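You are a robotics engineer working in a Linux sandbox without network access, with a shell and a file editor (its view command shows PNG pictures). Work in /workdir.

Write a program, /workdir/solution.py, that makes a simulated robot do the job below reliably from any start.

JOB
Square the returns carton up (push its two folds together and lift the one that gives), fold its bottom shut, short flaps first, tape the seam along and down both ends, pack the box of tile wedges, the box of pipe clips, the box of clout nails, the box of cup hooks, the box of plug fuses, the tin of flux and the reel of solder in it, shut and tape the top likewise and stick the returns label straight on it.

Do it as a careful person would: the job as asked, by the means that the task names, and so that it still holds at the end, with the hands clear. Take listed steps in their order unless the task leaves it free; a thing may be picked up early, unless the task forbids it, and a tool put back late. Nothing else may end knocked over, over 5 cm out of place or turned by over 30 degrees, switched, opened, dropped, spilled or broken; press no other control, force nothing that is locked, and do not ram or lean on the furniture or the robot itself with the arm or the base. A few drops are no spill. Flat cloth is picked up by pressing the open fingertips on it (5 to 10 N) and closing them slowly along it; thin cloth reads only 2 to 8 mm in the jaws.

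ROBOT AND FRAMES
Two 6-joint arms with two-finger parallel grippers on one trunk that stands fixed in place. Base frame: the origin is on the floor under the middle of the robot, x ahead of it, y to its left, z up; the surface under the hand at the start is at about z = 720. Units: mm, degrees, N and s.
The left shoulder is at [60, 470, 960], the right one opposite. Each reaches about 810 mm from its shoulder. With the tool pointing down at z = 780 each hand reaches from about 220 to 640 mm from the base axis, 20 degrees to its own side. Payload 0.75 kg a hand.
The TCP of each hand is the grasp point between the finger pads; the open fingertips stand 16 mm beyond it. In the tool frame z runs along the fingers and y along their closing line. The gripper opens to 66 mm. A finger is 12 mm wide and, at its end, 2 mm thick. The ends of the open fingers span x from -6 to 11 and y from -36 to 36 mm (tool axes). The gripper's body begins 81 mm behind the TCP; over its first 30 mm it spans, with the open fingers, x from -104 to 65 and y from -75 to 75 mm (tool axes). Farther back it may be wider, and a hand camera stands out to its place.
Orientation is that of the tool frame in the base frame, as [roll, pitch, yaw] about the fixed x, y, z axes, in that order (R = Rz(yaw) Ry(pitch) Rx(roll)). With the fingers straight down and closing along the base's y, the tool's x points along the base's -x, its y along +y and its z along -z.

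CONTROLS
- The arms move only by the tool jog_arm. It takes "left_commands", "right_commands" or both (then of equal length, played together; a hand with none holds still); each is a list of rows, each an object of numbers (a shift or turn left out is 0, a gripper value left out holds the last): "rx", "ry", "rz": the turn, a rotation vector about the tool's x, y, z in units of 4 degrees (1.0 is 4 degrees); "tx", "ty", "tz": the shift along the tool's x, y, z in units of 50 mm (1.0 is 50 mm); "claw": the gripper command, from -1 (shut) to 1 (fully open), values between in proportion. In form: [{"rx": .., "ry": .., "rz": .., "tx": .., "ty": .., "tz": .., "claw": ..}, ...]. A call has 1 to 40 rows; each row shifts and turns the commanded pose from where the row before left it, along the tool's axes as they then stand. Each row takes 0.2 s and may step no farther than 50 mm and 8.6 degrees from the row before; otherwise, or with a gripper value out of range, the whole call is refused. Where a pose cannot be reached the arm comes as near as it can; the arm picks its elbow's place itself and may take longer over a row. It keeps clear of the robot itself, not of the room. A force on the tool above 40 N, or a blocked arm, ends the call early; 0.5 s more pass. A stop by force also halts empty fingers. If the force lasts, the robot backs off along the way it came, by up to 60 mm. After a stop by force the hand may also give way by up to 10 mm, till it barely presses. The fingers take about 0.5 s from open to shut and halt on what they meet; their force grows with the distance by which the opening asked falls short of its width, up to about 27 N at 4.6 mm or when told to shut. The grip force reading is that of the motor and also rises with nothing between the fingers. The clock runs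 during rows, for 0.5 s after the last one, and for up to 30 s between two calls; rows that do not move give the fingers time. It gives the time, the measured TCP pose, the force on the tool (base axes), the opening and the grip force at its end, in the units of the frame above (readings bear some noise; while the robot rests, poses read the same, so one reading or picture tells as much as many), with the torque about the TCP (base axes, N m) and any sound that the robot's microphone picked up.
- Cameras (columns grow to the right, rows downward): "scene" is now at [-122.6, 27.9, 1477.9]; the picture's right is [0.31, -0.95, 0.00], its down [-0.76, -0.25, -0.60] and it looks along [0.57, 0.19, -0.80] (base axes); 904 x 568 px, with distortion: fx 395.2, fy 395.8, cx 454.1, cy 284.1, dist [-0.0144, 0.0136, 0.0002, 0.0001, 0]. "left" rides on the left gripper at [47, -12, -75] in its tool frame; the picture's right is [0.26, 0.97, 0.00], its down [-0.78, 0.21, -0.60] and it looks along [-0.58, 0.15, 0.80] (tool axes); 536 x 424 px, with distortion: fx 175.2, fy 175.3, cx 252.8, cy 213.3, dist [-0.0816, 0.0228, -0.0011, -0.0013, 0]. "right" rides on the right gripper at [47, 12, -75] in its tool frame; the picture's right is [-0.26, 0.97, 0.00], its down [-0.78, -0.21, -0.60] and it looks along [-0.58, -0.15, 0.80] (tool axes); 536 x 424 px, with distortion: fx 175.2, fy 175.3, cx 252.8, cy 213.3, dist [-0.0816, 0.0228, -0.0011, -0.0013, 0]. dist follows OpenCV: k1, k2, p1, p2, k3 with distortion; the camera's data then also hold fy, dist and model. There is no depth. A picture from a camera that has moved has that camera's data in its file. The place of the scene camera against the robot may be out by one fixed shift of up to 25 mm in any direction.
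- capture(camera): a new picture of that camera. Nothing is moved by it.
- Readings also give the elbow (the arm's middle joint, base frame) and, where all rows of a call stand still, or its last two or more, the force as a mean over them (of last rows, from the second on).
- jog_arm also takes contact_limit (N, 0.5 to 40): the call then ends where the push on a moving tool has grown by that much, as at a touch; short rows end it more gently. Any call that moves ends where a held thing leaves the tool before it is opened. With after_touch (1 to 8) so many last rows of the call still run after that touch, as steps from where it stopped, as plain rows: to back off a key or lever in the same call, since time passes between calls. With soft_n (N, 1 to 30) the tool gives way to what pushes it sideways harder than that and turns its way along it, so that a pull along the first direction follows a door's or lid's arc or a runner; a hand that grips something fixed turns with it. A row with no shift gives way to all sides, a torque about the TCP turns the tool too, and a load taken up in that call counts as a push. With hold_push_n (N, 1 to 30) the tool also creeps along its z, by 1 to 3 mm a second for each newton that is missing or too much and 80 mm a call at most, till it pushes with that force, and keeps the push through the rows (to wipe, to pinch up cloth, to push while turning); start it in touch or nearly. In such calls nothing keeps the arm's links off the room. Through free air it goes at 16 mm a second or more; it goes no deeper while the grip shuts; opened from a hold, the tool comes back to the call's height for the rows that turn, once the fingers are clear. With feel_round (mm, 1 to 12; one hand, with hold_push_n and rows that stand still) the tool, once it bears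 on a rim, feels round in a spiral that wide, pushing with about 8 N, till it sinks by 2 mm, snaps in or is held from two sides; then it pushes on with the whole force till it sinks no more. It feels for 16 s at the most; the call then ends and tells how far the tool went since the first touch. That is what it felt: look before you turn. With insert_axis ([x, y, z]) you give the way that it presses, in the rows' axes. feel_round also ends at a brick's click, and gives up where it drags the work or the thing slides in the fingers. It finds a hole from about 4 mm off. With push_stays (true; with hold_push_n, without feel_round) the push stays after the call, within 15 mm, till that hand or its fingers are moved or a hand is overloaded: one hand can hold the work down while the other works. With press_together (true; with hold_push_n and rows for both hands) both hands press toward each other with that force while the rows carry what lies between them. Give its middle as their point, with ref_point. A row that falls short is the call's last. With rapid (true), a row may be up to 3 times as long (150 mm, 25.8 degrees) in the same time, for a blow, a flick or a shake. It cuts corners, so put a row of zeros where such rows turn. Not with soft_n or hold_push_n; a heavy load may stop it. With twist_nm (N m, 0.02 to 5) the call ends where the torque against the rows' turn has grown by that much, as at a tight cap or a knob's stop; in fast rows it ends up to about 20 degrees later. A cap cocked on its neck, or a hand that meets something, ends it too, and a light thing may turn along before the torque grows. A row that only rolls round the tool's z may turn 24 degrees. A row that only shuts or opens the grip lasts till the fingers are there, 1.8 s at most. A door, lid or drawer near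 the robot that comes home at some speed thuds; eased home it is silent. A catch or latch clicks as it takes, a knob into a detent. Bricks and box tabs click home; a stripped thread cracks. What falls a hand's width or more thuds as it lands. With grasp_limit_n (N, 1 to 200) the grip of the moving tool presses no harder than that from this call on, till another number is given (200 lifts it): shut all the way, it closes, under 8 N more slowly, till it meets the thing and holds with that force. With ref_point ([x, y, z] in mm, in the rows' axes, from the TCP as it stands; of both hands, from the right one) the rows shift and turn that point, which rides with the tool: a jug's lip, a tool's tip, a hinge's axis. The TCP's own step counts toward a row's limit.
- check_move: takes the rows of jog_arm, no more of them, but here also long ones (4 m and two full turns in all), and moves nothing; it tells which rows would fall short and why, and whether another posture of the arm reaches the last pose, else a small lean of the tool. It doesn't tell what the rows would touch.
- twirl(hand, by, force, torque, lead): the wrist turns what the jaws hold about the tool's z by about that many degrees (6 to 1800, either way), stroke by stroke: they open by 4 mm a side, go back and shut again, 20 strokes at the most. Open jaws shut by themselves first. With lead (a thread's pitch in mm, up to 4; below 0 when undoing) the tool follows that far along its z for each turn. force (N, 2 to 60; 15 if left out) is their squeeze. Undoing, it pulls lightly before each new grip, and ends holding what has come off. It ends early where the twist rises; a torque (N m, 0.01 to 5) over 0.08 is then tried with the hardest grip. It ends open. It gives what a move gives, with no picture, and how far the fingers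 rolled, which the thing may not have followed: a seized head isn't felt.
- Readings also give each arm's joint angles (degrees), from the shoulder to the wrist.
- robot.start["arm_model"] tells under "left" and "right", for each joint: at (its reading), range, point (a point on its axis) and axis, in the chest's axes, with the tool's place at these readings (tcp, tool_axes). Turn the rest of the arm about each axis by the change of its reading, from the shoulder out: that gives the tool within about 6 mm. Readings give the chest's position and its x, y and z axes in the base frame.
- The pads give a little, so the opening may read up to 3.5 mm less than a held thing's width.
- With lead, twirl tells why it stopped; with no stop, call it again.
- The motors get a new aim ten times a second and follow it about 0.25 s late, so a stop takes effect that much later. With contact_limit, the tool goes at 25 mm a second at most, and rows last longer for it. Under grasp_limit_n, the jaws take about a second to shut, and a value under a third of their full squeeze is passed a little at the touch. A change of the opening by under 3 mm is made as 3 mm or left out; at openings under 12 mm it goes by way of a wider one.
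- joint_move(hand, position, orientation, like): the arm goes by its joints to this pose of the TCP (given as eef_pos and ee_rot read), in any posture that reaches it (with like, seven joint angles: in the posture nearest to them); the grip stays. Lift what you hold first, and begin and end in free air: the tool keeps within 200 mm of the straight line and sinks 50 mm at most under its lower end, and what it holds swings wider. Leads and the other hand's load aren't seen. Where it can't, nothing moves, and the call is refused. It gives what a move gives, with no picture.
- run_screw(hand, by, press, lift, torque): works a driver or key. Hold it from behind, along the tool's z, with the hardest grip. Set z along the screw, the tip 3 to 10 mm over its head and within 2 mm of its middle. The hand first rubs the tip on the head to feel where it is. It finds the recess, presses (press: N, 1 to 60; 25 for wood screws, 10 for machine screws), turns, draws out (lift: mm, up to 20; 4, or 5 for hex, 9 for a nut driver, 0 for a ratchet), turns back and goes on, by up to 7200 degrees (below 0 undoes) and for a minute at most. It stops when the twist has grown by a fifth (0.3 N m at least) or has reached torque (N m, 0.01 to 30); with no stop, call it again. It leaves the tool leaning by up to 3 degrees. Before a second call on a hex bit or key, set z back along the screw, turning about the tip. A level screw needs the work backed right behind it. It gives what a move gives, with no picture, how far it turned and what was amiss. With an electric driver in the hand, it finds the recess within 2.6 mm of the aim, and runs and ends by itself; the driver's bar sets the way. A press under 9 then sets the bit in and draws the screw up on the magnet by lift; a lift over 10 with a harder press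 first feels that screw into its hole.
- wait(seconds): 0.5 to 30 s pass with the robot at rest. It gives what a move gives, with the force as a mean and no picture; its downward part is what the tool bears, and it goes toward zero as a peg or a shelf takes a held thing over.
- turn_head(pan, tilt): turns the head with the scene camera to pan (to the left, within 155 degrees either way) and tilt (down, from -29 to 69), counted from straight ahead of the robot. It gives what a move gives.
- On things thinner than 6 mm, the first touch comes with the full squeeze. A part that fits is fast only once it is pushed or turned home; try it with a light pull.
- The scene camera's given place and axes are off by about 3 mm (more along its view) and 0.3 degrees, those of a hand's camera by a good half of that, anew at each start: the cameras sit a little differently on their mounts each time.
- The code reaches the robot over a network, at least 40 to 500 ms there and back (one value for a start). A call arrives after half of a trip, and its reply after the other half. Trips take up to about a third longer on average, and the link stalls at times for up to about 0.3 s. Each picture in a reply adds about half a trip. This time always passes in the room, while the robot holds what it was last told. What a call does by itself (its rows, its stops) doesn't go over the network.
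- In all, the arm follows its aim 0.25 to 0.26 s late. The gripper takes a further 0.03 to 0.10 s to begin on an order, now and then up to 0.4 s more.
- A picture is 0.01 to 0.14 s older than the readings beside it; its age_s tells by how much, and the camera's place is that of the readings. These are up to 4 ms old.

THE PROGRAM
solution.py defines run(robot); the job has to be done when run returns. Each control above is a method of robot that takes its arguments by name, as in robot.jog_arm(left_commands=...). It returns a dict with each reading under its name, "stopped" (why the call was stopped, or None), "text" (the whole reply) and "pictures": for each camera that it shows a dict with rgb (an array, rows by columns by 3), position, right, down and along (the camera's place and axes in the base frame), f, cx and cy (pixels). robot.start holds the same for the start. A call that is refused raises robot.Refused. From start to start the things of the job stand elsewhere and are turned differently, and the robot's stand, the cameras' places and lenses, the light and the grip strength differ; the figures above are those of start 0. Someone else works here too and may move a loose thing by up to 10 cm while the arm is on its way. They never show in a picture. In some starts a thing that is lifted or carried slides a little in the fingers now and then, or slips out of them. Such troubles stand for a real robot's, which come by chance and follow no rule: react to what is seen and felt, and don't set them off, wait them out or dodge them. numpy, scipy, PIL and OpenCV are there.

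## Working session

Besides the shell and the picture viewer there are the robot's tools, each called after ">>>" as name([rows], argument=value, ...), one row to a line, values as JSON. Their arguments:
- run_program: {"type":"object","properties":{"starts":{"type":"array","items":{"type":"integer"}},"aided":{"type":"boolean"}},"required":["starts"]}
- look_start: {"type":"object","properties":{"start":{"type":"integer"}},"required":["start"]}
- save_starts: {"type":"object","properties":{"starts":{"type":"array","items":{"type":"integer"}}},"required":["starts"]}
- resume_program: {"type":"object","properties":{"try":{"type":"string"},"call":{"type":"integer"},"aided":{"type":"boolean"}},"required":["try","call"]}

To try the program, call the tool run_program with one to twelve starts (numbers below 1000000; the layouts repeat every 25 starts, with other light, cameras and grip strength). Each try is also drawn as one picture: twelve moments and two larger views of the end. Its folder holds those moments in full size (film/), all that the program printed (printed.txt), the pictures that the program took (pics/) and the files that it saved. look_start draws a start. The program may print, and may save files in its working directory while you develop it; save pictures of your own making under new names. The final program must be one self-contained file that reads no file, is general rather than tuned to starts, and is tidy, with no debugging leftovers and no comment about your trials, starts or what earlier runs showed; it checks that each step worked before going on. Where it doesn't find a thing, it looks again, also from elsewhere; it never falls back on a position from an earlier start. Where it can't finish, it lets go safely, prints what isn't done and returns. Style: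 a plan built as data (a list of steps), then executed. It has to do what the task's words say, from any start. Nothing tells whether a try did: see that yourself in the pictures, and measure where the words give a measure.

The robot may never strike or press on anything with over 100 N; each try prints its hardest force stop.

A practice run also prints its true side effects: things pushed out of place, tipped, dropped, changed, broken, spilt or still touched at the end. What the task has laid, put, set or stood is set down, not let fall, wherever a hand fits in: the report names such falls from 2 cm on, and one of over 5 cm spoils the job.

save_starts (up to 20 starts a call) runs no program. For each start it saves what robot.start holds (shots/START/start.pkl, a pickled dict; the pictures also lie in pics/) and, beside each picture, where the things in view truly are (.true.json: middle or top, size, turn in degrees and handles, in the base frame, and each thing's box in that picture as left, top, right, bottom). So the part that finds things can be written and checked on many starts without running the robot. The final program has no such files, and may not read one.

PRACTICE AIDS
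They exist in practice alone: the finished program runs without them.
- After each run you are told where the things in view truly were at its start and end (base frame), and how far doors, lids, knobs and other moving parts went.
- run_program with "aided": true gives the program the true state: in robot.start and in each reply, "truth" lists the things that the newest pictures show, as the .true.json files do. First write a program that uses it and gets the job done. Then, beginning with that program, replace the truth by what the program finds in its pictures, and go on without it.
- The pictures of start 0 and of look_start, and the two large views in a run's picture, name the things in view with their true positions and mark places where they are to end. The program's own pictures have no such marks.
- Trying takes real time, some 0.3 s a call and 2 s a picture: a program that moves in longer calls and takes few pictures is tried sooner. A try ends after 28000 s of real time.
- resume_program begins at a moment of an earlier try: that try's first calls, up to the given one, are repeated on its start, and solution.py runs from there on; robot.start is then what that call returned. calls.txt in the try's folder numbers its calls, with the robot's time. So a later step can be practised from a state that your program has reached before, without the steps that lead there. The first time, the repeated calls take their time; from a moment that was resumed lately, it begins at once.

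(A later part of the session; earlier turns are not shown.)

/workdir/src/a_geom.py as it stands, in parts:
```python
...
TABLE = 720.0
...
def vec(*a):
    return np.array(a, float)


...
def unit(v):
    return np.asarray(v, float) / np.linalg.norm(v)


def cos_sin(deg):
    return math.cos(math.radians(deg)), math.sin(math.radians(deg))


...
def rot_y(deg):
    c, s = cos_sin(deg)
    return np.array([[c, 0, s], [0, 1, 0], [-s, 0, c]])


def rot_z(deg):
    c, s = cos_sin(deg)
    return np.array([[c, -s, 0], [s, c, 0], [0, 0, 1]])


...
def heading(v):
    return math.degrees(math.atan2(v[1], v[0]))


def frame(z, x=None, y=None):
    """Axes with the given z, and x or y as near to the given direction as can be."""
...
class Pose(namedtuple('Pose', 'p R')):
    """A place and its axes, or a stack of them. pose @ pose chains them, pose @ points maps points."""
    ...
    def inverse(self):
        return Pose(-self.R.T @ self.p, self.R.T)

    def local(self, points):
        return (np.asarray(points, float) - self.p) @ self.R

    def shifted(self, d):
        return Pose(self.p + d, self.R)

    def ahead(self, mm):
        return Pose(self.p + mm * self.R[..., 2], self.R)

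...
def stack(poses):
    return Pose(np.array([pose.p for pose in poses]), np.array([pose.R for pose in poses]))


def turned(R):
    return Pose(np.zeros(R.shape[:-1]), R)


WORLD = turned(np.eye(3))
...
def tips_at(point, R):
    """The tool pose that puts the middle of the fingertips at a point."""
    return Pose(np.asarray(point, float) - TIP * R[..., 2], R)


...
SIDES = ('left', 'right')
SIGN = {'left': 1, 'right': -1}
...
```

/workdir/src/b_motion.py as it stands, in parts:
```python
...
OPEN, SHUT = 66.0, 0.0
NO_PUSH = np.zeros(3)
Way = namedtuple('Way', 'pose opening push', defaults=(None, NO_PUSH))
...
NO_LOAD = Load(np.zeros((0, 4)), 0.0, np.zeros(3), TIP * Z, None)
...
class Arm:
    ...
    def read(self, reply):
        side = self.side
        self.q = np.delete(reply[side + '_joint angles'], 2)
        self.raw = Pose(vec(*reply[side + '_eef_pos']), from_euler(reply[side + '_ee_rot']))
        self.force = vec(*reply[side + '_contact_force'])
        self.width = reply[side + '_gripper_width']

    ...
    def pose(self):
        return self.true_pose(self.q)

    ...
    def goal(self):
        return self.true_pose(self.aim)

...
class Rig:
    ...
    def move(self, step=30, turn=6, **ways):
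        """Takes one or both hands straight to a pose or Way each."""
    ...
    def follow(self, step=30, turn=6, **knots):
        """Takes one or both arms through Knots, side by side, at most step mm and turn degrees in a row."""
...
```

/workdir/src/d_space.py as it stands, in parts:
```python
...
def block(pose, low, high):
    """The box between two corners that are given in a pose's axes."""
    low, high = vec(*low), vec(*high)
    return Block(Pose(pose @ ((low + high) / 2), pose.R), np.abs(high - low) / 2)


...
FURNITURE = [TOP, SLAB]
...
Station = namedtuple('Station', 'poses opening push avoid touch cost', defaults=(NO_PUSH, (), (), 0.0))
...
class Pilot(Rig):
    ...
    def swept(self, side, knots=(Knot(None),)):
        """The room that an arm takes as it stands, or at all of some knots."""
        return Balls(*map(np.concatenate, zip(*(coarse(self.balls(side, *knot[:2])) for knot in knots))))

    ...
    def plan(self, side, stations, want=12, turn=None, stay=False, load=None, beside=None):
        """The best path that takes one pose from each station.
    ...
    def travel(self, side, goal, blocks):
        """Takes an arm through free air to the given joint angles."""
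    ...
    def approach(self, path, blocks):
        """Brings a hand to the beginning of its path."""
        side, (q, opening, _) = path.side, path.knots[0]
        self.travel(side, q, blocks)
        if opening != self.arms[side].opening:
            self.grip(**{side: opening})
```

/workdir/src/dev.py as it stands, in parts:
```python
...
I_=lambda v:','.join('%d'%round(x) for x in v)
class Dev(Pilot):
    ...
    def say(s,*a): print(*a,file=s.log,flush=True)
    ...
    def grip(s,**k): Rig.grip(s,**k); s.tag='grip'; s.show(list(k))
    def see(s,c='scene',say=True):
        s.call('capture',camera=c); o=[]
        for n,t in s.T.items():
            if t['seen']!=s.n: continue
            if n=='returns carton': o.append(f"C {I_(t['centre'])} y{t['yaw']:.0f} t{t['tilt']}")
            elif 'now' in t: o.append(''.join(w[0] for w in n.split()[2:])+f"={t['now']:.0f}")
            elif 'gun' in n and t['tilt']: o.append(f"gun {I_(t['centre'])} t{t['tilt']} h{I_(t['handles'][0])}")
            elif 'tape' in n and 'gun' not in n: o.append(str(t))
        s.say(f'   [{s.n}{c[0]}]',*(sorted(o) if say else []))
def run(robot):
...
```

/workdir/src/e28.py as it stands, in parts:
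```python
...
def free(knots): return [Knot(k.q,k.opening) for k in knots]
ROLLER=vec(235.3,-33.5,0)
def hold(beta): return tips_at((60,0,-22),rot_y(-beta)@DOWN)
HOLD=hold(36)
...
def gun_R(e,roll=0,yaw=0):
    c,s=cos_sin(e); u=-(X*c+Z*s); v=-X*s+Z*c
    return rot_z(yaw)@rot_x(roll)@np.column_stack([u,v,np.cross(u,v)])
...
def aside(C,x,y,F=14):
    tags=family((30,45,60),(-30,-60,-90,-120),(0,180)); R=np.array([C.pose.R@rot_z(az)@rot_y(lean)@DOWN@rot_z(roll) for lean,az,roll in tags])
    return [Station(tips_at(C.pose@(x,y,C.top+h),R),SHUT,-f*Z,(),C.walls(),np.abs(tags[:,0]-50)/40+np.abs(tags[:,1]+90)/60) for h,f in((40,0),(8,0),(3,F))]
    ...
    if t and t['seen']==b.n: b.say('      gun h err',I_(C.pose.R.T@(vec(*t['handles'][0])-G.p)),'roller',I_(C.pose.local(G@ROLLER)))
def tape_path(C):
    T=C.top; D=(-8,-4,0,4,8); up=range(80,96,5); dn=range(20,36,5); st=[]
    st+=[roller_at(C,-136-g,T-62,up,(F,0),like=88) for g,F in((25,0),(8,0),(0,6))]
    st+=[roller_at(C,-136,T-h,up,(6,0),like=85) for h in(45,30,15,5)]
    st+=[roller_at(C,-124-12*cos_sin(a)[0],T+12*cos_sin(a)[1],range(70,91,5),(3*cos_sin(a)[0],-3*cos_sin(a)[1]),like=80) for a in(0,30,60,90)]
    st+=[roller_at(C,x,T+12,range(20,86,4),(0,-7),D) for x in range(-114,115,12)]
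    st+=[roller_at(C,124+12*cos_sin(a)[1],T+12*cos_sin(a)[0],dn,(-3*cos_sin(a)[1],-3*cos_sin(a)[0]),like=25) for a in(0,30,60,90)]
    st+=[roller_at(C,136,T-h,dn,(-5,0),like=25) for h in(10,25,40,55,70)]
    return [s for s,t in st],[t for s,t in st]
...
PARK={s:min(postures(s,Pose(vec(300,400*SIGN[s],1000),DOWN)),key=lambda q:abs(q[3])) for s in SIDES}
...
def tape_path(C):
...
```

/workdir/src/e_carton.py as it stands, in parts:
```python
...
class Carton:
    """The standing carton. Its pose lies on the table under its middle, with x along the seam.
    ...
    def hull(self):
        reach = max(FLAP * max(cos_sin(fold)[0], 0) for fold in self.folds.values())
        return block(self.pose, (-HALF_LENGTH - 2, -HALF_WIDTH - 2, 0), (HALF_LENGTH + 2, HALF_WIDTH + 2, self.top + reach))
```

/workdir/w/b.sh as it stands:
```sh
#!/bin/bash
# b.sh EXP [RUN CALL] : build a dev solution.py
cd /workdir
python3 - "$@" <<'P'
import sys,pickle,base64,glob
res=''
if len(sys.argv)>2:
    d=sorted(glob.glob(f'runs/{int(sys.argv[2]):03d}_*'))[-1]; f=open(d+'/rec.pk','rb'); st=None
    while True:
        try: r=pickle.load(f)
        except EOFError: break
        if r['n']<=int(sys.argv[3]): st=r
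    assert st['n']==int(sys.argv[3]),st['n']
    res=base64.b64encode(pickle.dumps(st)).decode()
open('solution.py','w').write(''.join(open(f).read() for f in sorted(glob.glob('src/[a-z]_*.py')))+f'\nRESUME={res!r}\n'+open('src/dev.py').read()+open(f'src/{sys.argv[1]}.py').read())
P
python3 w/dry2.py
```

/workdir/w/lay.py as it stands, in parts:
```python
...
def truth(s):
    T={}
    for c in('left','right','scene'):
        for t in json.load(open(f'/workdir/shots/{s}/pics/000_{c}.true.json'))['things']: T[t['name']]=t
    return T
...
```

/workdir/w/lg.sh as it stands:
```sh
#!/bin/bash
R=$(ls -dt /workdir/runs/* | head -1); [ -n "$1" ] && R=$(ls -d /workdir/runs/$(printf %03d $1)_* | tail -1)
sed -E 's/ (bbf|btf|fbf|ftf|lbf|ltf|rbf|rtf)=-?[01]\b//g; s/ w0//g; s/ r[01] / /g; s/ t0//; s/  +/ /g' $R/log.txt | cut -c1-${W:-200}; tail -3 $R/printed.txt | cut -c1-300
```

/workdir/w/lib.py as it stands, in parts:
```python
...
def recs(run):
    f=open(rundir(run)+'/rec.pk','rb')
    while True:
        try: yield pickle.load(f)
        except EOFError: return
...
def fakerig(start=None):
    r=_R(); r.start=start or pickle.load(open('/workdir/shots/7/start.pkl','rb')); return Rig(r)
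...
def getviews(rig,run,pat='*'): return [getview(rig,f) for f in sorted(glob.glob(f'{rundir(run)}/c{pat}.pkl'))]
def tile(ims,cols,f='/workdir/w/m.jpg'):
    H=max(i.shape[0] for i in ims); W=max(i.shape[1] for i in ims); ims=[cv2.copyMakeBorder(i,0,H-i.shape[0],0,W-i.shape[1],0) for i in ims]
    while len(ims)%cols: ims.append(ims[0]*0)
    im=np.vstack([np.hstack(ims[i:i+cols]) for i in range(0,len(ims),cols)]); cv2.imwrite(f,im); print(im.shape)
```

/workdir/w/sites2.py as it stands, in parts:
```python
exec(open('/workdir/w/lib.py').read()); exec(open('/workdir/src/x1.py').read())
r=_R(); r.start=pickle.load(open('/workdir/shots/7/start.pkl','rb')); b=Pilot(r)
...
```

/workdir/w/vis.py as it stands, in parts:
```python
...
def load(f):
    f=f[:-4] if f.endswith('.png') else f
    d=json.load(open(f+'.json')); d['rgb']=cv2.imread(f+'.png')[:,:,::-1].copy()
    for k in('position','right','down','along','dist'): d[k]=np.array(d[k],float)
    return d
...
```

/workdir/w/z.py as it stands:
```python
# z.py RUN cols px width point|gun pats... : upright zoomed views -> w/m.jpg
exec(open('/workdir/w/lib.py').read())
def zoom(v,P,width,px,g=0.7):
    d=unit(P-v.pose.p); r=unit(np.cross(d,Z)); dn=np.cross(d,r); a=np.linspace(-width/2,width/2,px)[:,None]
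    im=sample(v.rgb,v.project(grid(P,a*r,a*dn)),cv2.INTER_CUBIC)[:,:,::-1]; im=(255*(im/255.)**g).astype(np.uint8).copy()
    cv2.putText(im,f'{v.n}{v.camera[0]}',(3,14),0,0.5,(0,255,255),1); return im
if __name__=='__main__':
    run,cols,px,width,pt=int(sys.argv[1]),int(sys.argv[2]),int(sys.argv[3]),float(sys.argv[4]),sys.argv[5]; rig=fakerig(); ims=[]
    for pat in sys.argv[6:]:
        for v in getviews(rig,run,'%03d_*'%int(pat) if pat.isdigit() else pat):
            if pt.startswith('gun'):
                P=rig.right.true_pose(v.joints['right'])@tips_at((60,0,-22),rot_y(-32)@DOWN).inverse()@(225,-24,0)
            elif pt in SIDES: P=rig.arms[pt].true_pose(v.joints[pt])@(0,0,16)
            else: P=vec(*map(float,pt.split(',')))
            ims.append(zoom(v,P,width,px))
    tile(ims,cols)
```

```bash
cd /workdir; w/lg.sh 44 | tail -75; python3 w/z.py 44 4 300 420 410,-55,800 313 317 325 329 331 333 336 343
```

```text
0.876846159256977 17.006914138793945 [50. 0. 90.]
291 R 342,-182,894 e -1,-2,1 F 0,0,-2
292 R 387,-94,835 e 0,-4,-2 F -4,-4,12
 [293s] C 443,23,772 y-27 t90 bbf=90 btf=90 bw=92 ftf=90 ltf=90 rtf=90
 C 405,-56,720 153.3
295 L 461,61,911 e -1,-2,3 F -2,1,-2 R 343,-181,894 e 0,-2,1 F 2,2,-2
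 [296s] C 443,22,772 y-27 t90 bbf=90 btf=53 bw=92 ftf=53 ltf=89 rtf=89
 C 406,-56,720 153.3
297 R 383,-546,791 e 0,-2,1 F 0,0,2
298 grip R 381,-546,790 e -2,-2,-1 F 0,0,0 w50
 [299r] C 443,22,772 y-27 t90 btf=53 fbf=90 ftf=53 ltf=89 rtf=89
[np.int64(9), np.int64(9), np.int64(9), np.int64(9)] 18.954335861682083
300 L 310,-9,917 e -1,-1,5 F 1,-2,1
301 grip L 311,-9,916 e -1,0,4 F 1,2,0 w66
302 L 310,-5,841 e -2,4,1 F -5,10,22 w64
 [303s] C 443,22,772 y-27 t90 btf=90 ftf=90 lbf=90 ltf=90 lw=88
 C 406,-55,720 153.1
304 R 383,-545,741 e 0,-1,1 F -2,1,2 w50
305 grip R 383,-546,741 e 0,-3,1 F -2,1,1 w22
306 R 384,-548,791 e 1,-5,1 F 2,-2,-7 w22
307 R 383,-547,981 e 0,-3,1 F 1,0,-7 w22
213,196,189,171,173,177,180,163,164,162,157,126,95,60,34,34,25,17,14,8,3,4,0,-6,-18,-29,-23,-21,-38,-43,-42,-49,-46,-52,-56,-51,-27,-20,-21,-23,-36,-23
90,0,0 90,0,0 90,0,0 85,0,0 85,0,0 85,0,0 85,0,0 80,0,0 80,0,0 80,0,0 80,0,0 74,0,0 66,0,4 58,-4,0 50,0,0 50,0,0 50,0,0 50,0,0 50,0,0 50,0,0 50,0,0 50,0,0 50,0,0 50,0,0 50,0,0 50,0,0 50,0,0 46,0,0 42,
308 R 584,-135,953 e 1,0,5 F -5,-2,-3 w22
 [309s] C 443,22,772 y-27 t90 btf=90 ftf=90 gun 597,-149,907 t90 h581,-142,1001 lbf=90 ltf=90 lw=88
 gun h err 0,-1,-2 roller -161,-1,48
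310 R 558,-121,947 e -3,3,-1 F 8,-1,-5 w22 heard: rip
 [311s] C 443,22,772 y-27 t90 btf=90 ftf=90 gun 571,-136,901 t90 h554,-127,994 lbf=90 ltf=90 lw=88
 gun h err 1,-2,-3 roller -130,-1,42
312 R 543,-111,1003 e -4,6,-3 F 5,-1,-8 w22 heard: rip, snap, rip, rip
 [313s] C 443,22,772 y-27 t90 btf=90 ftf=90 gun 560,-128,960 t90 h536,-116,1051 lbf=90 ltf=90 lw=88
 gun h err 0,-1,-3 roller -128,-2,97
314 R 523,-107,1017 e 1,-4,-7 F 7,3,-5 w22
 [315s] C 443,22,772 y-27 t90 btf=90 ftf=90 gun 543,-126,975 t89 h511,-110,1064 lbf=90 ltf=90 lw=88
 gun h err 0,-1,-3 roller -126,6,110
316 R 388,-37,998 e 2,-3,-2 F 0,0,1 w22 heard: rip, rip
 [317s] C 443,22,772 y-27 t90 btf=90 ftf=90 gun 424,-64,975 t90 h357,-29,1033 lbf=90 ltf=90 lw=88
 gun h err -1,-2,-4 roller -69,2,115
318 L 311,-7,842 e -1,2,1 F -3,6,7 w65
319 L 309,-12,879 e -2,-3,-1 F 1,-1,-2 w66 heard: rip
320 L 318,66,890 e 1,-1,0 F 1,-3,-1
 [321s] C 444,22,772 y-27 t90 btf=90 ftf=90 gun 424,-64,975 t90 h357,-30,1033 lbf=90 ltf=90 lw=88
 C 406,-55,720 153.3
322 L 460,6,878 e 1,0,2 F -7,4,0
323 L 458,7,837 e -2,1,-3 F 4,-2,17
324 R 191,63,966 e 3,-2,-2 F 2,-3,1 w22 heard: rip, rip, rip, rip, rip
 [325s] C 444,22,772 y-27 t90 btf=90 fbf=90 ftf=90 gun 232,35,953 t90 h153,75,987 ltf=90 rtf=90
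 gun h err -3,-2,-7 roller 111,1,115
326 R 155,80,929 e -2,-1,-2 r2 F -1,1,-1 w22 heard: rip
 [327s] C 444,22,772 y-27 t90 btf=90 fbf=90 ftf=90 gun 197,51,918 t90 h117,91,949 ltf=90 rtf=90
 gun h err -4,-2,-7 roller 145,1,84
328 R 163,75,886 e -5,-1,-5 F -6,7,-6 w22 heard: rip, snap, rip
 [329s] C 444,22,772 y-27 t90 btf=90 fbf=90 ftf=90 gun 205,46,871 t90 h127,85,910 ltf=90 rtf=90
 gun h err -6,-3,-4 roller 140,2,37
330 R 216,51,939 e -6,3,5 r2 F -6,7,-3 w22
 [331s] C 444,22,772 y-27 t90 btf=90 fbf=90 ftf=90 gun 249,28,906 t90 h192,55,977 rtf=90 rw=88
 gun h err -5,-2,-4 roller 144,-3,47
332 R 195,61,937 e 0,0,2 F 0,-3,-4 w22
 [333s] C 444,22,772 y-27 t90 btf=90 fbf=90 ftf=90 gun 227,37,902 t90 h173,66,975 ltf=90 rtf=90
 gun h err -5,-3,-5 roller 171,0,42
334 L 460,7,878 e 1,0,2 F 2,-1,-2
335 L 296,405,1003 e -2,-3,2 F 3,-1,1
 [336s] C 444,22,772 y-27 t90 btf=90 ftf=90 gun 227,38,902 t90 h173,66,974 lbf=90 ltf=90 lw=88
 C 406,-55,720 153.3
338 R 384,-545,810 e 1,-2,0 F 2,1,-4 w22
339 R 382,-547,741 e 0,-3,1 F -2,1,2 w22
340 R 383,-547,741 e 1,-4,1 F -1,0,0 w22
341 grip R 383,-547,741 e 1,-4,1 F -2,1,4 w50
342 R 347,-550,789 e 0,-3,1 F 3,-1,-4 w50
 [343s] C 444,22,772 y-27 t90 bw=92
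344 R 433,-396,866 e 0,-1,-1 F 0,1,-3 w50
345 grip R 433,-395,865 e -1,0,-1 F 0,0,-2 w66
 [346r] C 444,22,772 y-27 t90 btf=90 bw=92 rtf=90 rw=88
347 R 491,-333,930 e 1,0,0 F -3,-2,0 w66
 [348r] C 444,22,772 y-27 t90 btf=90 bw=92 rtf=90 rw=88
(600, 1200, 3)
```

View /workdir/w/m.jpg

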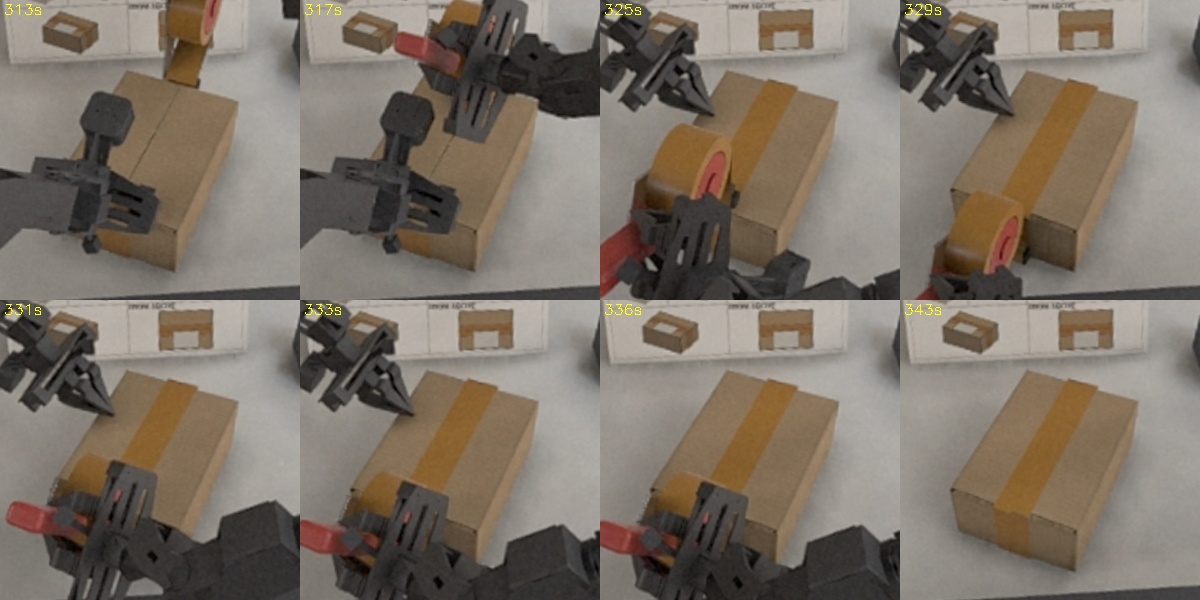

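```bash
cd /workdir; for r in 34 35 36 37 38; do echo run $r; w/lg.sh $r | grep -A2 -E 'snap' | cut -c1-150; done; w/lg.sh 36 | grep -E 'heard|roller' | head -30; python3 - <<'E'
exec(open('/workdir/w/lib.py').read())
for r in recs(44):
    if r['n'] in(312,): print(r['last']['text'])
E
```

```text
run 34
run 35
run 36
run 37
107 139.7598842852188,-65,e55 R 156,32,1018 e -2,1,3 r2 F -4,7,-3 w22 heard: snap
 [108s] C 391,19,856 y159 t90 bbf=90 fbf=90 gun 190,11,989 t90 h127,38,1055 lbf=90 lw=88
 gun h err -1,-4,-3 roller 138,-1,129
run 38
 gun h err -1,-3,-6 roller -158,-2,132
 gun h err 1,-3,-7 roller -131,-1,125
74 R 498,-106,1090 e -5,5,-1 F 5,0,-7 w22 heard: rip
 gun h err 2,-3,-7 roller -125,-3,184
 gun h err 0,-3,-7 roller -128,4,194
79 R 302,-32,1057 e 0,-2,0 F 0,-2,1 w22 heard: rip
 gun h err -4,-4,-6 roller -67,3,201
87 R 118,43,1035 e 0,-1,-2 F 1,-4,2 w22 heard: rip, rip, rip, rip, rip
 gun h err -4,-4,-7 roller 113,3,200
 gun h err -6,-4,-7 roller 124,1,201
 gun h err -5,-4,-8 roller 113,-2,198
93 R 104,56,961 e 12,1,13 r11 Q-1,-1,0,-2,-1,-11 F 0,0,6 w26 heard: rip
 gun h err -5,-6,-16 roller 109,-3,161
95 R 137,44,1001 e 13,-1,18 r11 Q-1,-1,0,-2,-1,-11 F -1,4,4 w26 heard: rip
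 gun h err -1,-9,-18 roller 100,-5,160
97 R 162,34,1022 e 13,0,20 r12 Q-1,-1,0,-3,-1,-11 F -2,4,6 w27 heard: rip
 gun h err 3,-10,-17 roller 94,-8,160
 gun h err 6,-11,-17 roller 92,-10,162
101 R 211,12,1060 e 12,-2,36 r14 Q-1,-3,-1,-4,-1,-12 F -3,2,14 w28 heard: rip
 gun h err 10,-12,-17 roller 91,-14,166
 gun h err 13,-12,-15 roller 93,-21,172
t: 848.2
left_eef_pos: [307.8, -4.6, 837.6]
left_ee_rot: [-174.4, 38.2, 160.7]
left_contact_force: [-4.2, 8.3, 24.8]
left_torque: [0.02, 0.07, 0.04]
left_gripper_width: 64.8
left_grasp_force: 0.1
left_joint angles: [71.6, 31.4, 0.0, 98.2, -53.5, 32.0, 92.4]
left_elbow: [125.0, 273.9, 1185.1]
right_eef_pos: [548.5, -119.7, 1011.7]
right_ee_rot: [172.9, -55.6, 67.8]
right_contact_force: [4.8, -1.1, -7.6]
right_torque: [-0.2, -0.66, 0.01]
right_gripper_width: 22.0
right_grasp_force: 33.0
right_joint angles: [27.3, 22.2, 0.0, 85.6, 54.1, 32.9, 106.6]
right_elbow: [210.1, -392.9, 1215.1]
right joints allow a turn about the tool's z of: [60.0, -280.0]
chest position: [-0.0, 0.1, 959.9]
chest axes: [[1.0, 0.0, 0.0002], [0.0, 1.0, -0.0002], [-0.0002, 0.0002, 1.0]]
head pan, tilt: [-10.0, 50.0]
heard: rip, snap, rip, rip
```

```bash
cd /workdir; python3 w/z.py 44 2 600 260 615,-395,790 346 348; cp w/m.jpg w/m1.jpg
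```

```text
(600, 1200, 3)
```

View /workdir/w/m1.jpg

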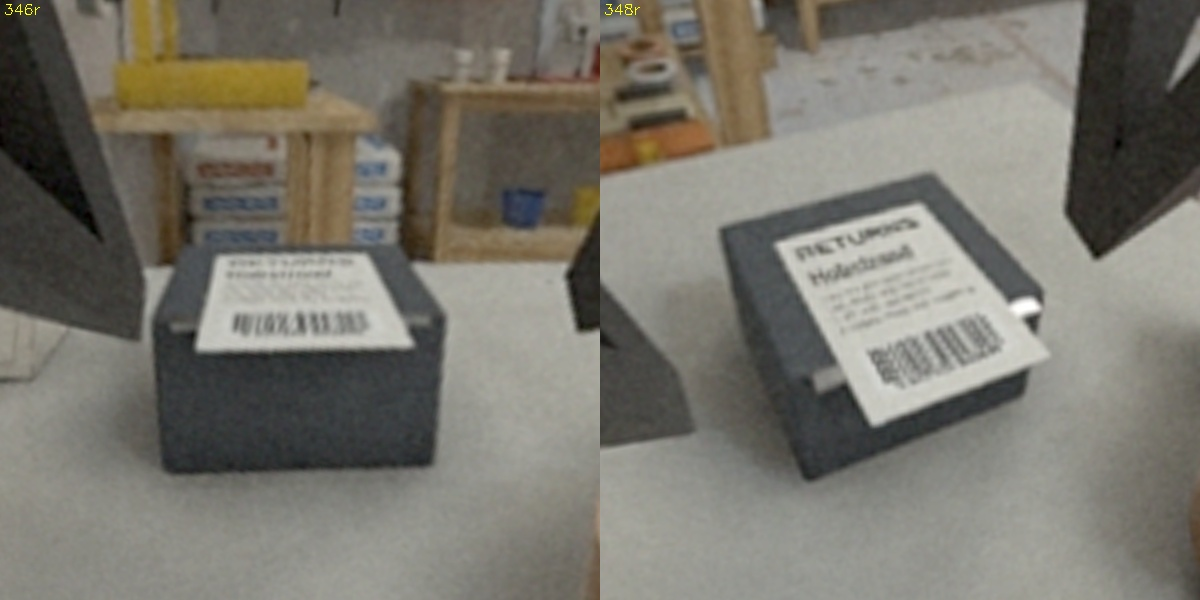

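```bash
cd /workdir; python3 - <<'E'
exec(open('/workdir/w/lib.py').read())
rig=fakerig(); v=getviews(rig,44,'343_*')[0]
print(v.truth.keys())
for n,t in v.truth.items():
    if 'goal' in n or 'label' in n or 'leaf' in n or 'card' in n: print(t)
im=v.rgb[:,:,::-1]; cv2.imwrite('w/m.jpg',im)
import json
for s in (0,7):
  for t in json.load(open(f'shots/{s}/pics/000_scene.true.json'))['things']:
    if 'goal' in t['name'] or 'label' in t['name']: print(s,t)
E
python3 - <<'E'
import cv2
a=cv2.imread('/workdir/w/m.jpg'); c=a[60:240,290:530]; c=cv2.resize(c,None,fx=3.2,fy=3.2,interpolation=cv2.INTER_CUBIC); import numpy as np
a=cv2.resize(a,(int(904*c.shape[0]/568*0.6),int(c.shape[0]*0.6))); a=cv2.copyMakeBorder(a,0,c.shape[0]-a.shape[0],0,0,0)
cv2.imwrite('/workdir/w/m.jpg',np.hstack([a,c]))
E
```

```text
dict_keys(['returns carton', 'box of tile wedges', 'returns carton inside', 'box of pipe clips', 'box of clout nails', 'box of cup hooks', 'box of plug fuses', 'tin of flux', 'reel of solder', 'returns label', 'red tape gun', 'label feeder', 'returns carton back wall'])
{'name': 'returns label', 'centre': [615.0, -395.0, 795.0], 'size': [76.0, 114.0, 0.0], 'yaw': -90.0, 'tilt': 0, 'foot_top_z': [794.0, 796.0]}
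{'name': 'label feeder', 'centre': [641.0, -395.0, 757.0], 'size': [120.0, 118.0, 75.0], 'yaw': -90.0, 'tilt': 0, 'foot_top_z': [720.0, 795.0]}
0 {'name': 'returns label', 'centre': [708.0, -230.0, 795.0], 'size': [76.0, 114.0, 0.0], 'yaw': -99.0, 'tilt': 0, 'foot_top_z': [794.0, 796.0]}
7 {'name': 'returns label', 'centre': [615.0, -395.0, 795.0], 'size': [76.0, 114.0, 0.0], 'yaw': -90.0, 'tilt': 0, 'foot_top_z': [794.0, 796.0], 'box': [570, 254, 605, 281]}
```

View /workdir/w/m.jpg

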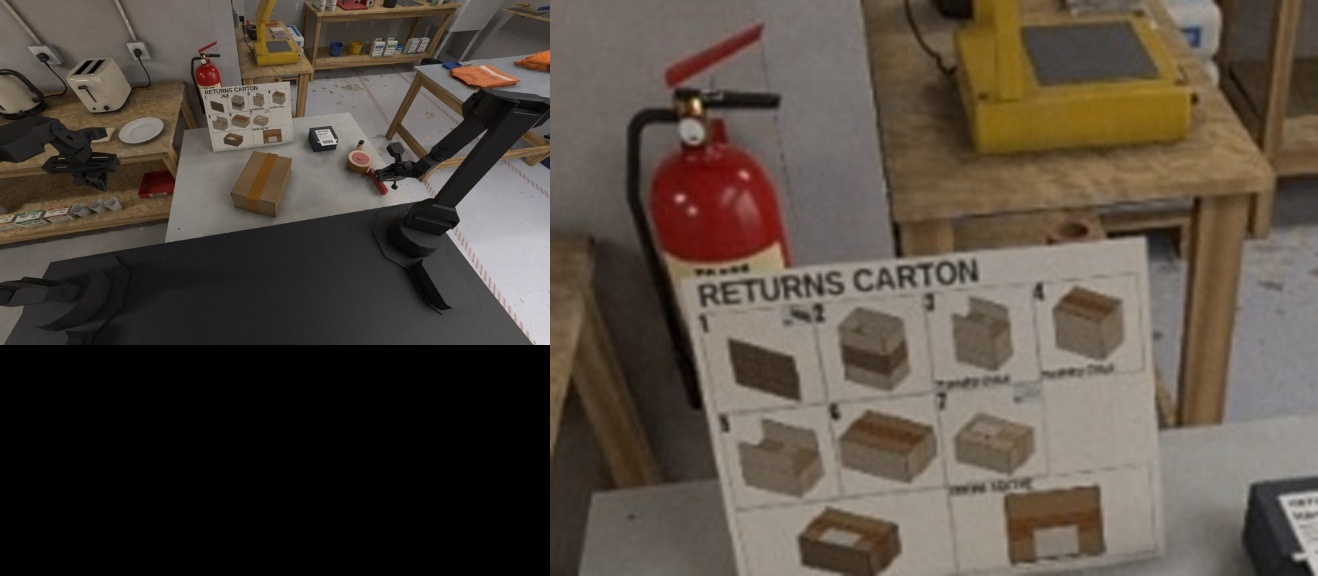

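```bash
cd /workdir
cat > /tmp/x.py <<'E'
CAM={s:Pose(vec(47,-12*SIGN[s],-75),frame(vec(-.58,.15*SIGN[s],.8),x=vec(.26*SIGN[s],.97,0))) for s in SIDES}
def peek(b,side,at,fr,blocks,tol=25):
    d=unit(vec(*at)-vec(*fr)); Rs=[frame(d,x=X+.01)@rot_z(r)@rot_y(a) for r in range(0,360,15) for a in(55,65,75)]
    P=[Pose(vec(*fr)-R@CAM[side].p,R) for R in Rs]
    p=b.plan(side,[Station(stack(P),OPEN,NO_PUSH,blocks+FURNITURE)]); b.approach(p,blocks); b.see(side,False)
FEED=block(Pose(vec(641,-395,TABLE),np.eye(3)),(-59,-60,0),(59,60,75))
def experiment(b):
    b.seam=152
    C=Carton(Pose(vec(406,-55,TABLE),rot_z(153.3)),105); C.folds=dict.fromkeys(C.folds,90); B=[C.hull(),FEED,block(WORLD,(760,-300,700),(900,200,1000))]
    for side,at,fr in(('right',(-124,0,60),(-230,40,170)),('left',(124,0,60),(215,-30,190))):
        try: peek(b,side,C.pose@at,C.pose@fr,B)
        except OutOfReach as e: b.say(e)
    peek(b,'left',(480,-300,800),(420,-60,900),B)
    L=Pose(vec(615,-395,795),rot_z(0))
    R=stack([turned(frame(rot_y(28)@X,x=s*Y)) for s in(1,-1)]).R
    p=b.plan('right',[Station(tips_at(L@(-57+d,0,0),R),24,NO_PUSH,B[:1]) for d in(-40,-10,14)]); b.say(I_(p.knots[-1].q),p.picks)
    b.approach(p,B); b.see('right'); b.follow(6,right=p.knots[1:]); b.see('right'); b.see('left'); b.grip(right=SHUT); b.see('left'); b.see('right')
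    P=b.right.goal
    for d in((0,0,10),(0,0,25),(-10,0,50),(-20,0,90),(-60,0,120)):
        b.move(5,right=P.shifted(vec(*d))); b.see('left'); b.say(b.T['returns label'])
    b.see('right'); b.see()
E
cat src/x1.py /tmp/x.py > src/e29.py; sed -i "s/        s.say(f'   \[{s.n}{c\[0\]}\]',\*(sorted(o) if say else \[\]))/        s.say(f'   [{s.n}{c[0]}]',*(sorted(o) if say else []))/" src/dev.py; w/b.sh e29 44 348; cat w/dry/log.txt | head -30 | cut -c1-150
```

```text
349  R 599,-158,817 e 4,4,11 r1 F -3,-2,0 w66
   [350r]
351  L 255,60,832 e 0,-4,6 r1 F 0,0,-1 w0
352 grip L 255,60,832 e 0,-4,6 r1 F 0,0,-1 w0
   [353l]
Traceback (most recent call last):
  File "<string>", line 851, in run
  File "<string>", line 987, in experiment
  File "<string>", line 979, in peek
  File "<string>", line 709, in plan
  File "<string>", line 693, in costs
sol.OutOfReach: the left hand finds no room at [ 472. -131.  884.]

   [354s]

349  R 599,-158,817 e 4,4,11 r1 F -3,-2,0 w66
   [350r]
351  L 255,60,832 e 0,-4,6 r1 F 0,0,-1 w0
352 grip L 255,60,832 e 0,-4,6 r1 F 0,0,-1 w0
   [353l]
Traceback (most recent call last):
  File "<string>", line 851, in run
  File "<string>", line 987, in experiment
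  File "<string>", line 979, in peek
  File "<string>", line 709, in plan
  File "<string>", line 693, in costs
sol.OutOfReach: the left hand finds no room at [ 472. -131.  884.]

   [354s]
```

```bash
cd /workdir; sed -i "s/peek(b,'left',(480,-300,800),(420,-60,900),B)/b.travel('right',PARK['right'],B); peek(b,'left',(560,-395,800),(520,-130,930),B)/" src/e29.py; w/b.sh e29 44 348; cat w/dry/log.txt | head -30 | cut -c1-150
```

```text
349  R 599,-158,817 e 4,4,11 r1 F -3,-2,0 w66
   [350r]
351  L 255,60,832 e 0,-4,6 r1 F 0,0,-1 w0
352 grip L 255,60,832 e 0,-4,6 r1 F 0,0,-1 w0
   [353l]
354  R 301,-405,1003 e -2,0,3 r1 F -3,-2,0 w66
Traceback (most recent call last):
  File "<string>", line 851, in run
  File "<string>", line 987, in experiment
  File "<string>", line 979, in peek
  File "<string>", line 709, in plan
  File "<string>", line 687, in costs
sol.OutOfReach: the left hand cannot reach [ 565. -204.  907.]

   [355s]

349  R 599,-158,817 e 4,4,11 r1 F -3,-2,0 w66
   [350r]
351  L 255,60,832 e 0,-4,6 r1 F 0,0,-1 w0
352 grip L 255,60,832 e 0,-4,6 r1 F 0,0,-1 w0
   [353l]
354  R 301,-405,1003 e -2,0,3 r1 F -3,-2,0 w66
Traceback (most recent call last):
  File "<string>", line 851, in run
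  File "<string>", line 987, in experiment
  File "<string>", line 979, in peek
  File "<string>", line 709, in plan
  File "<string>", line 687, in costs
sol.OutOfReach: the left hand cannot reach [ 565. -204.  907.]

   [355s]
```

```bash
cd /workdir; sed -i "s/(520,-130,930),B)/(440,-110,950),B)/; s/for a in(55,65,75)\]/for a in(-5,15,35,55,65,75)]/" src/e29.py; w/b.sh e29 44 348; cat w/dry/log.txt | head -30 | cut -c1-150
```

```text
dry ok
349  R 599,-158,817 e 4,4,11 r1 F -3,-2,0 w66
   [350r]
351  L 274,36,844 e 2,-6,7 r1 F 0,0,-1 w0
352 grip L 274,36,844 e 2,-6,7 r1 F 0,0,-1 w0
   [353l]
354  R 301,-405,1003 e -2,0,3 r1 F -3,-2,0 w66
355  L 519,-147,934 e 4,-1,17 r2 F 0,0,-1 w0
   [356l]
12,34,125,20,-42,81 [np.int64(0), np.int64(0), np.int64(0)]
357  R 505,-397,805 e 1,-2,3 r1 F -3,-2,0 w66
358 grip R 505,-397,805 e 1,-2,3 r1 F -3,-2,0 w66
   [359r]
360  R 562,-395,808 e 4,0,5 r1 F -3,-2,0 w66
   [361r]
   [362l]
363 grip R 562,-395,808 e 4,0,5 r1 F -3,-2,0 w66
   [364l]
   [365r]
366  R 564,-395,829 e 6,0,17 r2 F -3,-2,0 w66
   [367l]
{'name': 'returns label', 'centre': [615.0, -395.0, 795.0], 'size': [76.0, 114.0, 0.0], 'yaw': -90.0, 'tilt': 0, 'foot_top_z': [794.0, 796.0], 'seen':
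368  R 561,-396,843 e 3,-1,15 r2 F -3,-2,0 w66
   [369l]
{'name': 'returns label', 'centre': [615.0, -395.0, 795.0], 'size': [76.0, 114.0, 0.0], 'yaw': -90.0, 'tilt': 0, 'foot_top_z': [794.0, 796.0], 'seen':
370  R 550,-395,867 e 2,0,14 r2 F -3,-2,0 w66
   [371l]
{'name': 'returns label', 'centre': [615.0, -395.0, 795.0], 'size': [76.0, 114.0, 0.0], 'yaw': -90.0, 'tilt': 0, 'foot_top_z': [794.0, 796.0], 'seen':
372  R 539,-394,905 e 1,1,13 r1 F -3,-2,0 w66
   [373l]
{'name': 'returns label', 'centre': [615.0, -395.0, 795.0], 'size': [76.0, 114.0, 0.0], 'yaw': -90.0, 'tilt': 0, 'foot_top_z': [794.0, 796.0], 'seen':
```

>>> resume_program(try="044_start7", call=348, aided=true)

```text
start 7: the program ran to its end; ended at 978 s after 29 calls; force stops 0; side effects: returns label is still touched; picture: runs/045_start7/film.png
truly, at the start (base frame, mm): returns carton middle [390.0, -75.0, 722.0], turned -90.0 degrees; box of tile wedges middle [391.0, 173.0, 738.0], turned -16.0 degrees; returns carton inside top [345.0, -75.0, 808.0], turned -90.0 degrees; box of pipe clips middle [247.0, 144.0, 737.0], turned -10.0 degrees; box of clout nails middle [556.0, 247.0, 736.0], turned 45.0 degrees; box of cup hooks middle [244.0, 295.0, 734.0], turned -54.0 degrees; box of plug fuses middle [572.0, -89.0, 731.0], turned -177.0 degrees; tin of flux middle [621.0, 72.0, 737.0], turned -66.0 degrees; reel of solder middle [452.0, 312.0, 734.0], turned -78.0 degrees; returns label middle [615.0, -395.0, 795.0], turned -90.0 degrees; returns carton front bottom flap middle [296.0, -75.0, 722.0], turned to 0.0 degrees (shut 90.0, open 0.0); returns carton left bottom flap middle [300.0, -40.0, 729.0], turned to 0.0 degrees (shut 90.0, open 0.0); returns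 carton left wall middle [390.0, -40.0, 729.0], turned to 2.0 degrees (shut 90.0, open 0.0); returns carton back bottom flap middle [296.0, -245.0, 732.0], turned to 0.0 degrees (shut 90.0, open 0.0); returns carton back wall middle [390.0, -245.0, 732.0], turned to 178.0 degrees (shut 90.0, open 0.0); returns carton left top flap middle [480.0, -40.0, 729.0], turned to 0.0 degrees (shut 90.0, open 0.0)
truly, at the end (base frame, mm): returns carton middle [444.0, 22.0, 772.0], turned -27.0 degrees; returns label middle [543.0, -393.0, 888.0], turned -90.0 degrees; returns carton right top flap middle [475.0, -93.0, 819.0], turned to 89.9 degrees (shut 90.0, open 0.0); returns carton right wall middle [514.0, -112.0, 772.0], turned to 88.4 degrees (shut 90.0, open 0.0); returns carton back top flap middle [388.0, -96.0, 823.0], turned to 90.2 degrees (shut 90.0, open 0.0); returns carton front top flap middle [424.0, -16.0, 823.0], turned to 90.2 degrees (shut 90.0, open 0.0); returns carton back wall middle [368.0, -134.0, 772.0], turned to 91.6 degrees (shut 90.0, open 0.0); red tape gun middle [431.0, -528.0, 749.0], turned 4.0 degrees; label feeder middle [641.0, -395.0, 757.0], turned -90.0 degrees; returns carton left top flap middle [336.0, -19.0, 819.0], turned to 90.0 degrees (shut 90.0, open 0.0); carton leaflet middle [779.0, -40.0, 853.0], turned -90.0 degrees; returns carton left wall middle [297.0, -1.0, 772.0], turned to 88.4 degrees (shut 90.0, open 0.0)
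truly, parts that move: returns carton front bottom flap turns from 90 (shut) to 0 (open) degrees: 0 at the start, 0 to 90.1 on the way, 90 at the end; returns carton left bottom flap turns from 90 (shut) to 0 (open) degrees: 0 at the start, 0 to 89.8 on the way, 89.7 at the end; returns carton left wall turns from 90 (shut) to 0 (open) degrees: 2 at the start, 2 to 88.4 on the way, 88.4 at the end; returns carton back bottom flap turns from 90 (shut) to 0 (open) degrees: 0 at the start, 0 to 90 on the way, 90 at the end; returns carton back wall turns from 90 (shut) to 0 (open) degrees: 178 at the start, 91.6 to 178 on the way, 91.6 at the end; returns carton left top flap turns from 90 (shut) to 0 (open) degrees: 0 at the start, 0 to 143.1 on the way, 90 at the end; returns carton front top flap turns from 90 (shut) to 0 (open) degrees: 0.9 at the start, 0.9 to 90.3 on the way, 90.2 at the end; returns carton back top flap turns from 90 (shut) to 0 (open) degrees: -0.1 at the start, -0.6 to 90.3 on the way, 90.2 at the end
```

```bash
cd /workdir; w/lg.sh 45 | cut -c1-140; python3 - <<'E'
exec(open('/workdir/w/z.py').read().split("if __name__")[0])
rig=fakerig(); V={v.n:v for v in getviews(rig,45)}; C=Pose(vec(406,-55,720),rot_z(153.3))
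ims=[zoom(V[350],C@(-124,0,60),230,320),zoom(V[353],C@(124,0,60),230,320)]
ims+=[zoom(V[n],vec(590,-395,z),200,320) for n,z in((362,800),(364,800),(367,800),(369,810),(371,820),(373,850),(375,880))]
ims+=[zoom(V[n],vec(590,-395,z),200,320) for n,z in((361,795),(365,795),(376,880))]
tile(ims,4)
E
```

```text
349 R 598,-164,807 e 3,-2,0 F -5,-4,0 w66
 [350r]
351 L 273,42,839 e 1,0,1 F -1,3,1
352 grip L 275,40,839 e 3,-2,2 F -1,2,0 w66
 [353l]
354 R 303,-405,997 e 0,0,-2 F 2,2,0 w66
355 L 516,-146,921 e 1,1,3 F -4,3,2 w66
 [356l]
12,34,125,20,-42,81 [np.int64(0), np.int64(0), np.int64(0)]
357 R 506,-398,804 e 2,-3,1 F 1,1,2 w66
358 grip R 506,-399,803 e 2,-4,1 F 1,0,2 w24
 [359r] C 444,22,772 y-27 t90 btf=90 ftf=90 rtf=90 rw=88
360 R 558,-399,802 e 0,-4,-1 F -2,0,2 w24
 [361r] C 444,22,772 y-27 t90 btf=90 ftf=90 rtf=90 rw=88
 [362l] C 444,22,772 y-27 t90 btf=90 ftf=90 rtf=90 rw=88
363 grip R 561,-399,810 e 4,-4,7 F -15,-2,16
 [364l] C 444,22,772 y-27 t90 btf=90 ftf=90 rtf=90 rw=88
 [365r] C 444,22,772 y-27 t90 btf=90 ftf=90 rtf=90 rw=88
366 R 562,-399,817 e 4,-4,5 F 4,1,-5
 [367l] C 444,22,772 y-27 t90 btf=90 ftf=90 rtf=90 rw=88
{'name': 'returns label', 'centre': [616.0, -395.0, 806.0], 'size': [76.0, 114.0, 0.0], 'yaw': -90.0, 'tilt': 7, 'foot_top_z': [795.0, 818.0
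368 R 559,-399,828 e 1,-4,0 F 3,0,-4
 [369l] C 444,22,772 y-27 t90 btf=90 ftf=90 rtf=90 rw=88
{'name': 'returns label', 'centre': [614.0, -396.0, 813.0], 'size': [76.0, 114.0, 0.0], 'yaw': -90.0, 'tilt': 18, 'foot_top_z': [795.0, 830.
370 R 549,-398,852 e 1,-3,0 F 4,0,-3
 [371l] C 444,22,772 y-27 t90 btf=90 ftf=90 rtf=90 rw=88
{'name': 'returns label', 'centre': [598.0, -395.0, 825.0], 'size': [76.0, 114.0, 0.0], 'yaw': -90.0, 'tilt': 33, 'foot_top_z': [795.0, 854.
372 R 539,-398,892 e 1,-3,-1 F 4,1,-4
 [373l] C 444,22,772 y-27 t90 btf=90 ftf=90 rbf=90 rtf=90 rw=88
{'name': 'returns label', 'centre': [584.0, -394.0, 859.0], 'size': [76.0, 114.0, 0.0], 'yaw': -90.0, 'tilt': 41, 'foot_top_z': [824.0, 894.
374 R 499,-397,921 e 1,-2,-1 F 4,1,-3
 [375l] C 444,22,772 y-27 t90 btf=90 bw=92 ftf=90 rbf=90 rtf=90 rw=88
{'name': 'returns label', 'centre': [543.0, -393.0, 888.0], 'size': [76.0, 114.0, 0.0], 'yaw': -90.0, 'tilt': 41, 'foot_top_z': [853.0, 923.
 [376r] C 444,22,772 y-27 t90 btf=90 bw=92 ftf=90 rbf=90 rtf=90 rw=88
 [377s] C 444,22,772 y-27 t90 btf=90 bw=92 ftf=90 ltf=90 lw=88 rtf=90 rw=88
(960, 1280, 3)
```

View /workdir/w/m.jpg

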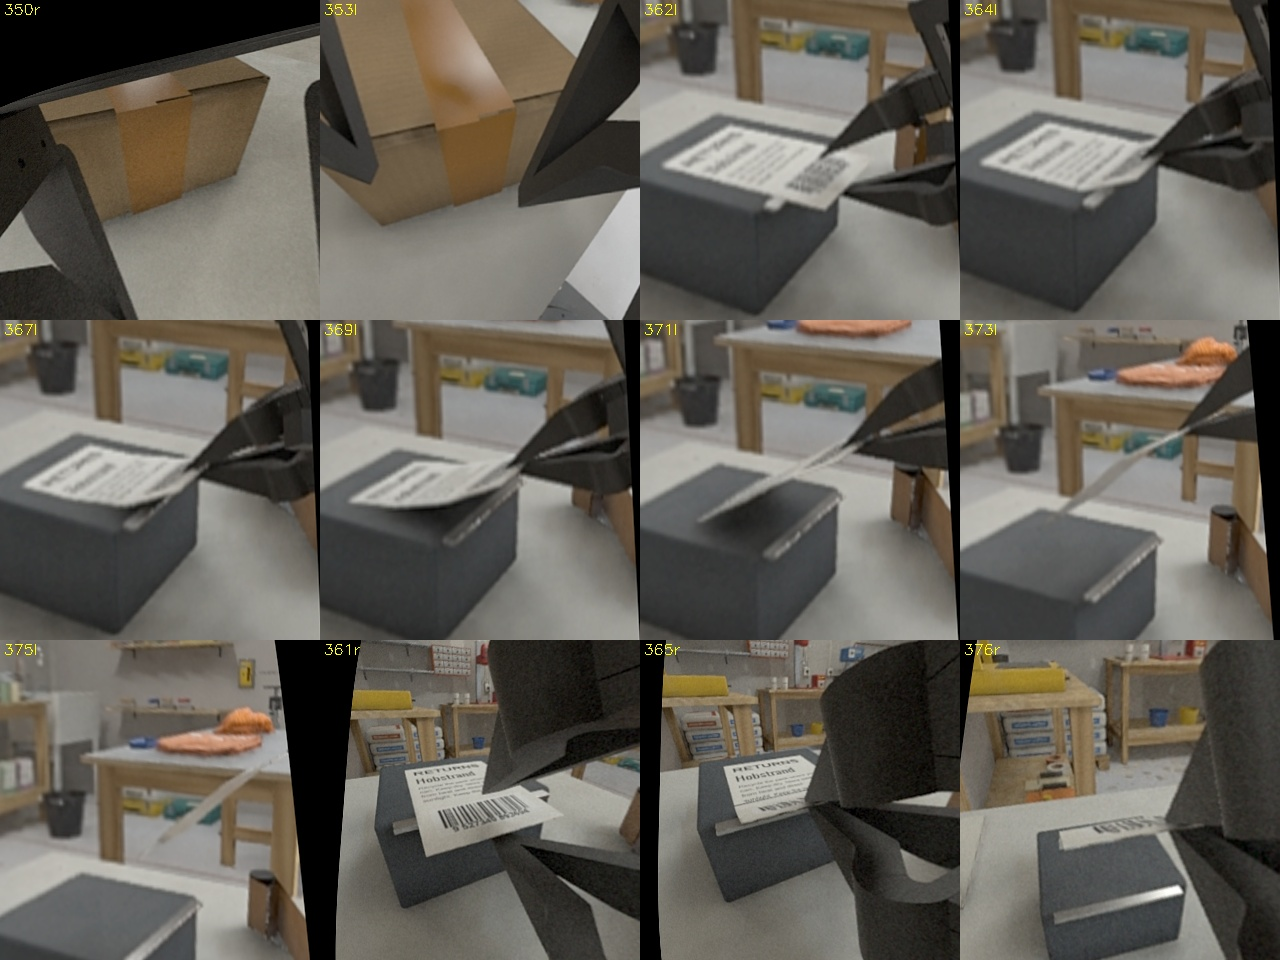

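```bash
cd /workdir
cat > /tmp/y.py <<'E'
def experiment(b):
    b.seam=152
    C=Carton(Pose(vec(406,-55,TABLE),rot_z(153.3)),105); C.folds=dict.fromkeys(C.folds,90); T=C.top; y0=12
    def go(x,z,e,F=(0,0),see=False):
        b.tag=f'{x:.0f},{z-T},e{e}'
        b.move(5,3,right=Way(C.pose@Pose(vec(x,y0,z)-gun_R(e)@ROLLER,gun_R(e))@HOLD,None,C.pose.R@vec(F[0],0,F[1])))
        G=b.right.pose@HOLD.inverse(); b.say('        roller',I_(C.pose.local(G@ROLLER)-T*Z),'e%.0f'%heading(-(C.pose.R.T@G.R[:,0])[[0,2]]))
    go(-161,T-62,90); go(-144,T-62,90); go(-136,T-62,90,(6,0))
    for h in(56,50,44,38,30,20,5): go(-136,T-h,87,(6,0))
    st,tags=tape_path(C); p=b.plan('right',st[7:],turn=11,beside=[None],stay=True); K=[None]*7+p.knots
    b.follow(5,3,right=K[7:16])
    b.move(left=b.left.goal); b.move(left=b.left.goal.shifted(40*Z)); b.move(left=Way(b.left.goal.shifted(10*Z+C.pose.R@vec(30,-70,0)),SHUT))
    l=b.plan('left',aside(C,-20,-68),beside=[b.swept('right',K[15:])]); b.approach(l,[C.hull()]); b.follow(8,left=l.knots[1:])
    b.follow(6,3,right=K[16:35]); y0=-10
    for h in(20,27,34,41,48,55,62,69): go(138,T-h,30,(-5,-2))
    for e in(35,42,50,58): go(126+max(12,24.5*cos_sin(e)[1]-11*cos_sin(e)[0]),T-69,e,(-5,0))
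    go(175,T-65,58)
    b.follow(12,left=free(l.knots[::-1])); b.travel('left',PARK['left'],[C.hull()])
    G0=Pose(vec(332,-548,749),rot_z(5)); P=G0@hold(36); p=b.plan('right',[Station(stack([P.shifted(h*Z)]),SHUT) for h in(70,30,10,0)])
    b.approach(p,[C.hull()]); b.follow(6,right=p.knots[1:]); b.right.load=NO_LOAD; b.move(right=P); b.grip(right=50); b.move(10,right=P.ahead(-60))
    B=[C.hull(),FEED,block(WORLD,(760,-300,700),(900,200,1000))]
    for side,at,fr in(('right',(-124,0,60),(-230,40,150)),('left',(124,0,60),(225,-30,170))): peek(b,side,C.pose@at,C.pose@fr,B)
E
python3 - <<'E'
s=open('/workdir/src/e28.py').read(); tp=s[s.rindex('def tape_path'):s.index('def experiment')]
s=open('/workdir/src/e29.py').read(); pk=s[s.index('CAM={'):s.index('def experiment')]
x=open('/workdir/src/x1.py').read(); i=x.index('def tape_path'); j=x.index('AWAY=')
open('/workdir/src/x1.py','w').write(x[:i]+tp+x[j:]+pk)
E
cat src/x1.py /tmp/y.py > src/e30.py; w/b.sh e30 44 309
```

```text
dry ok
```

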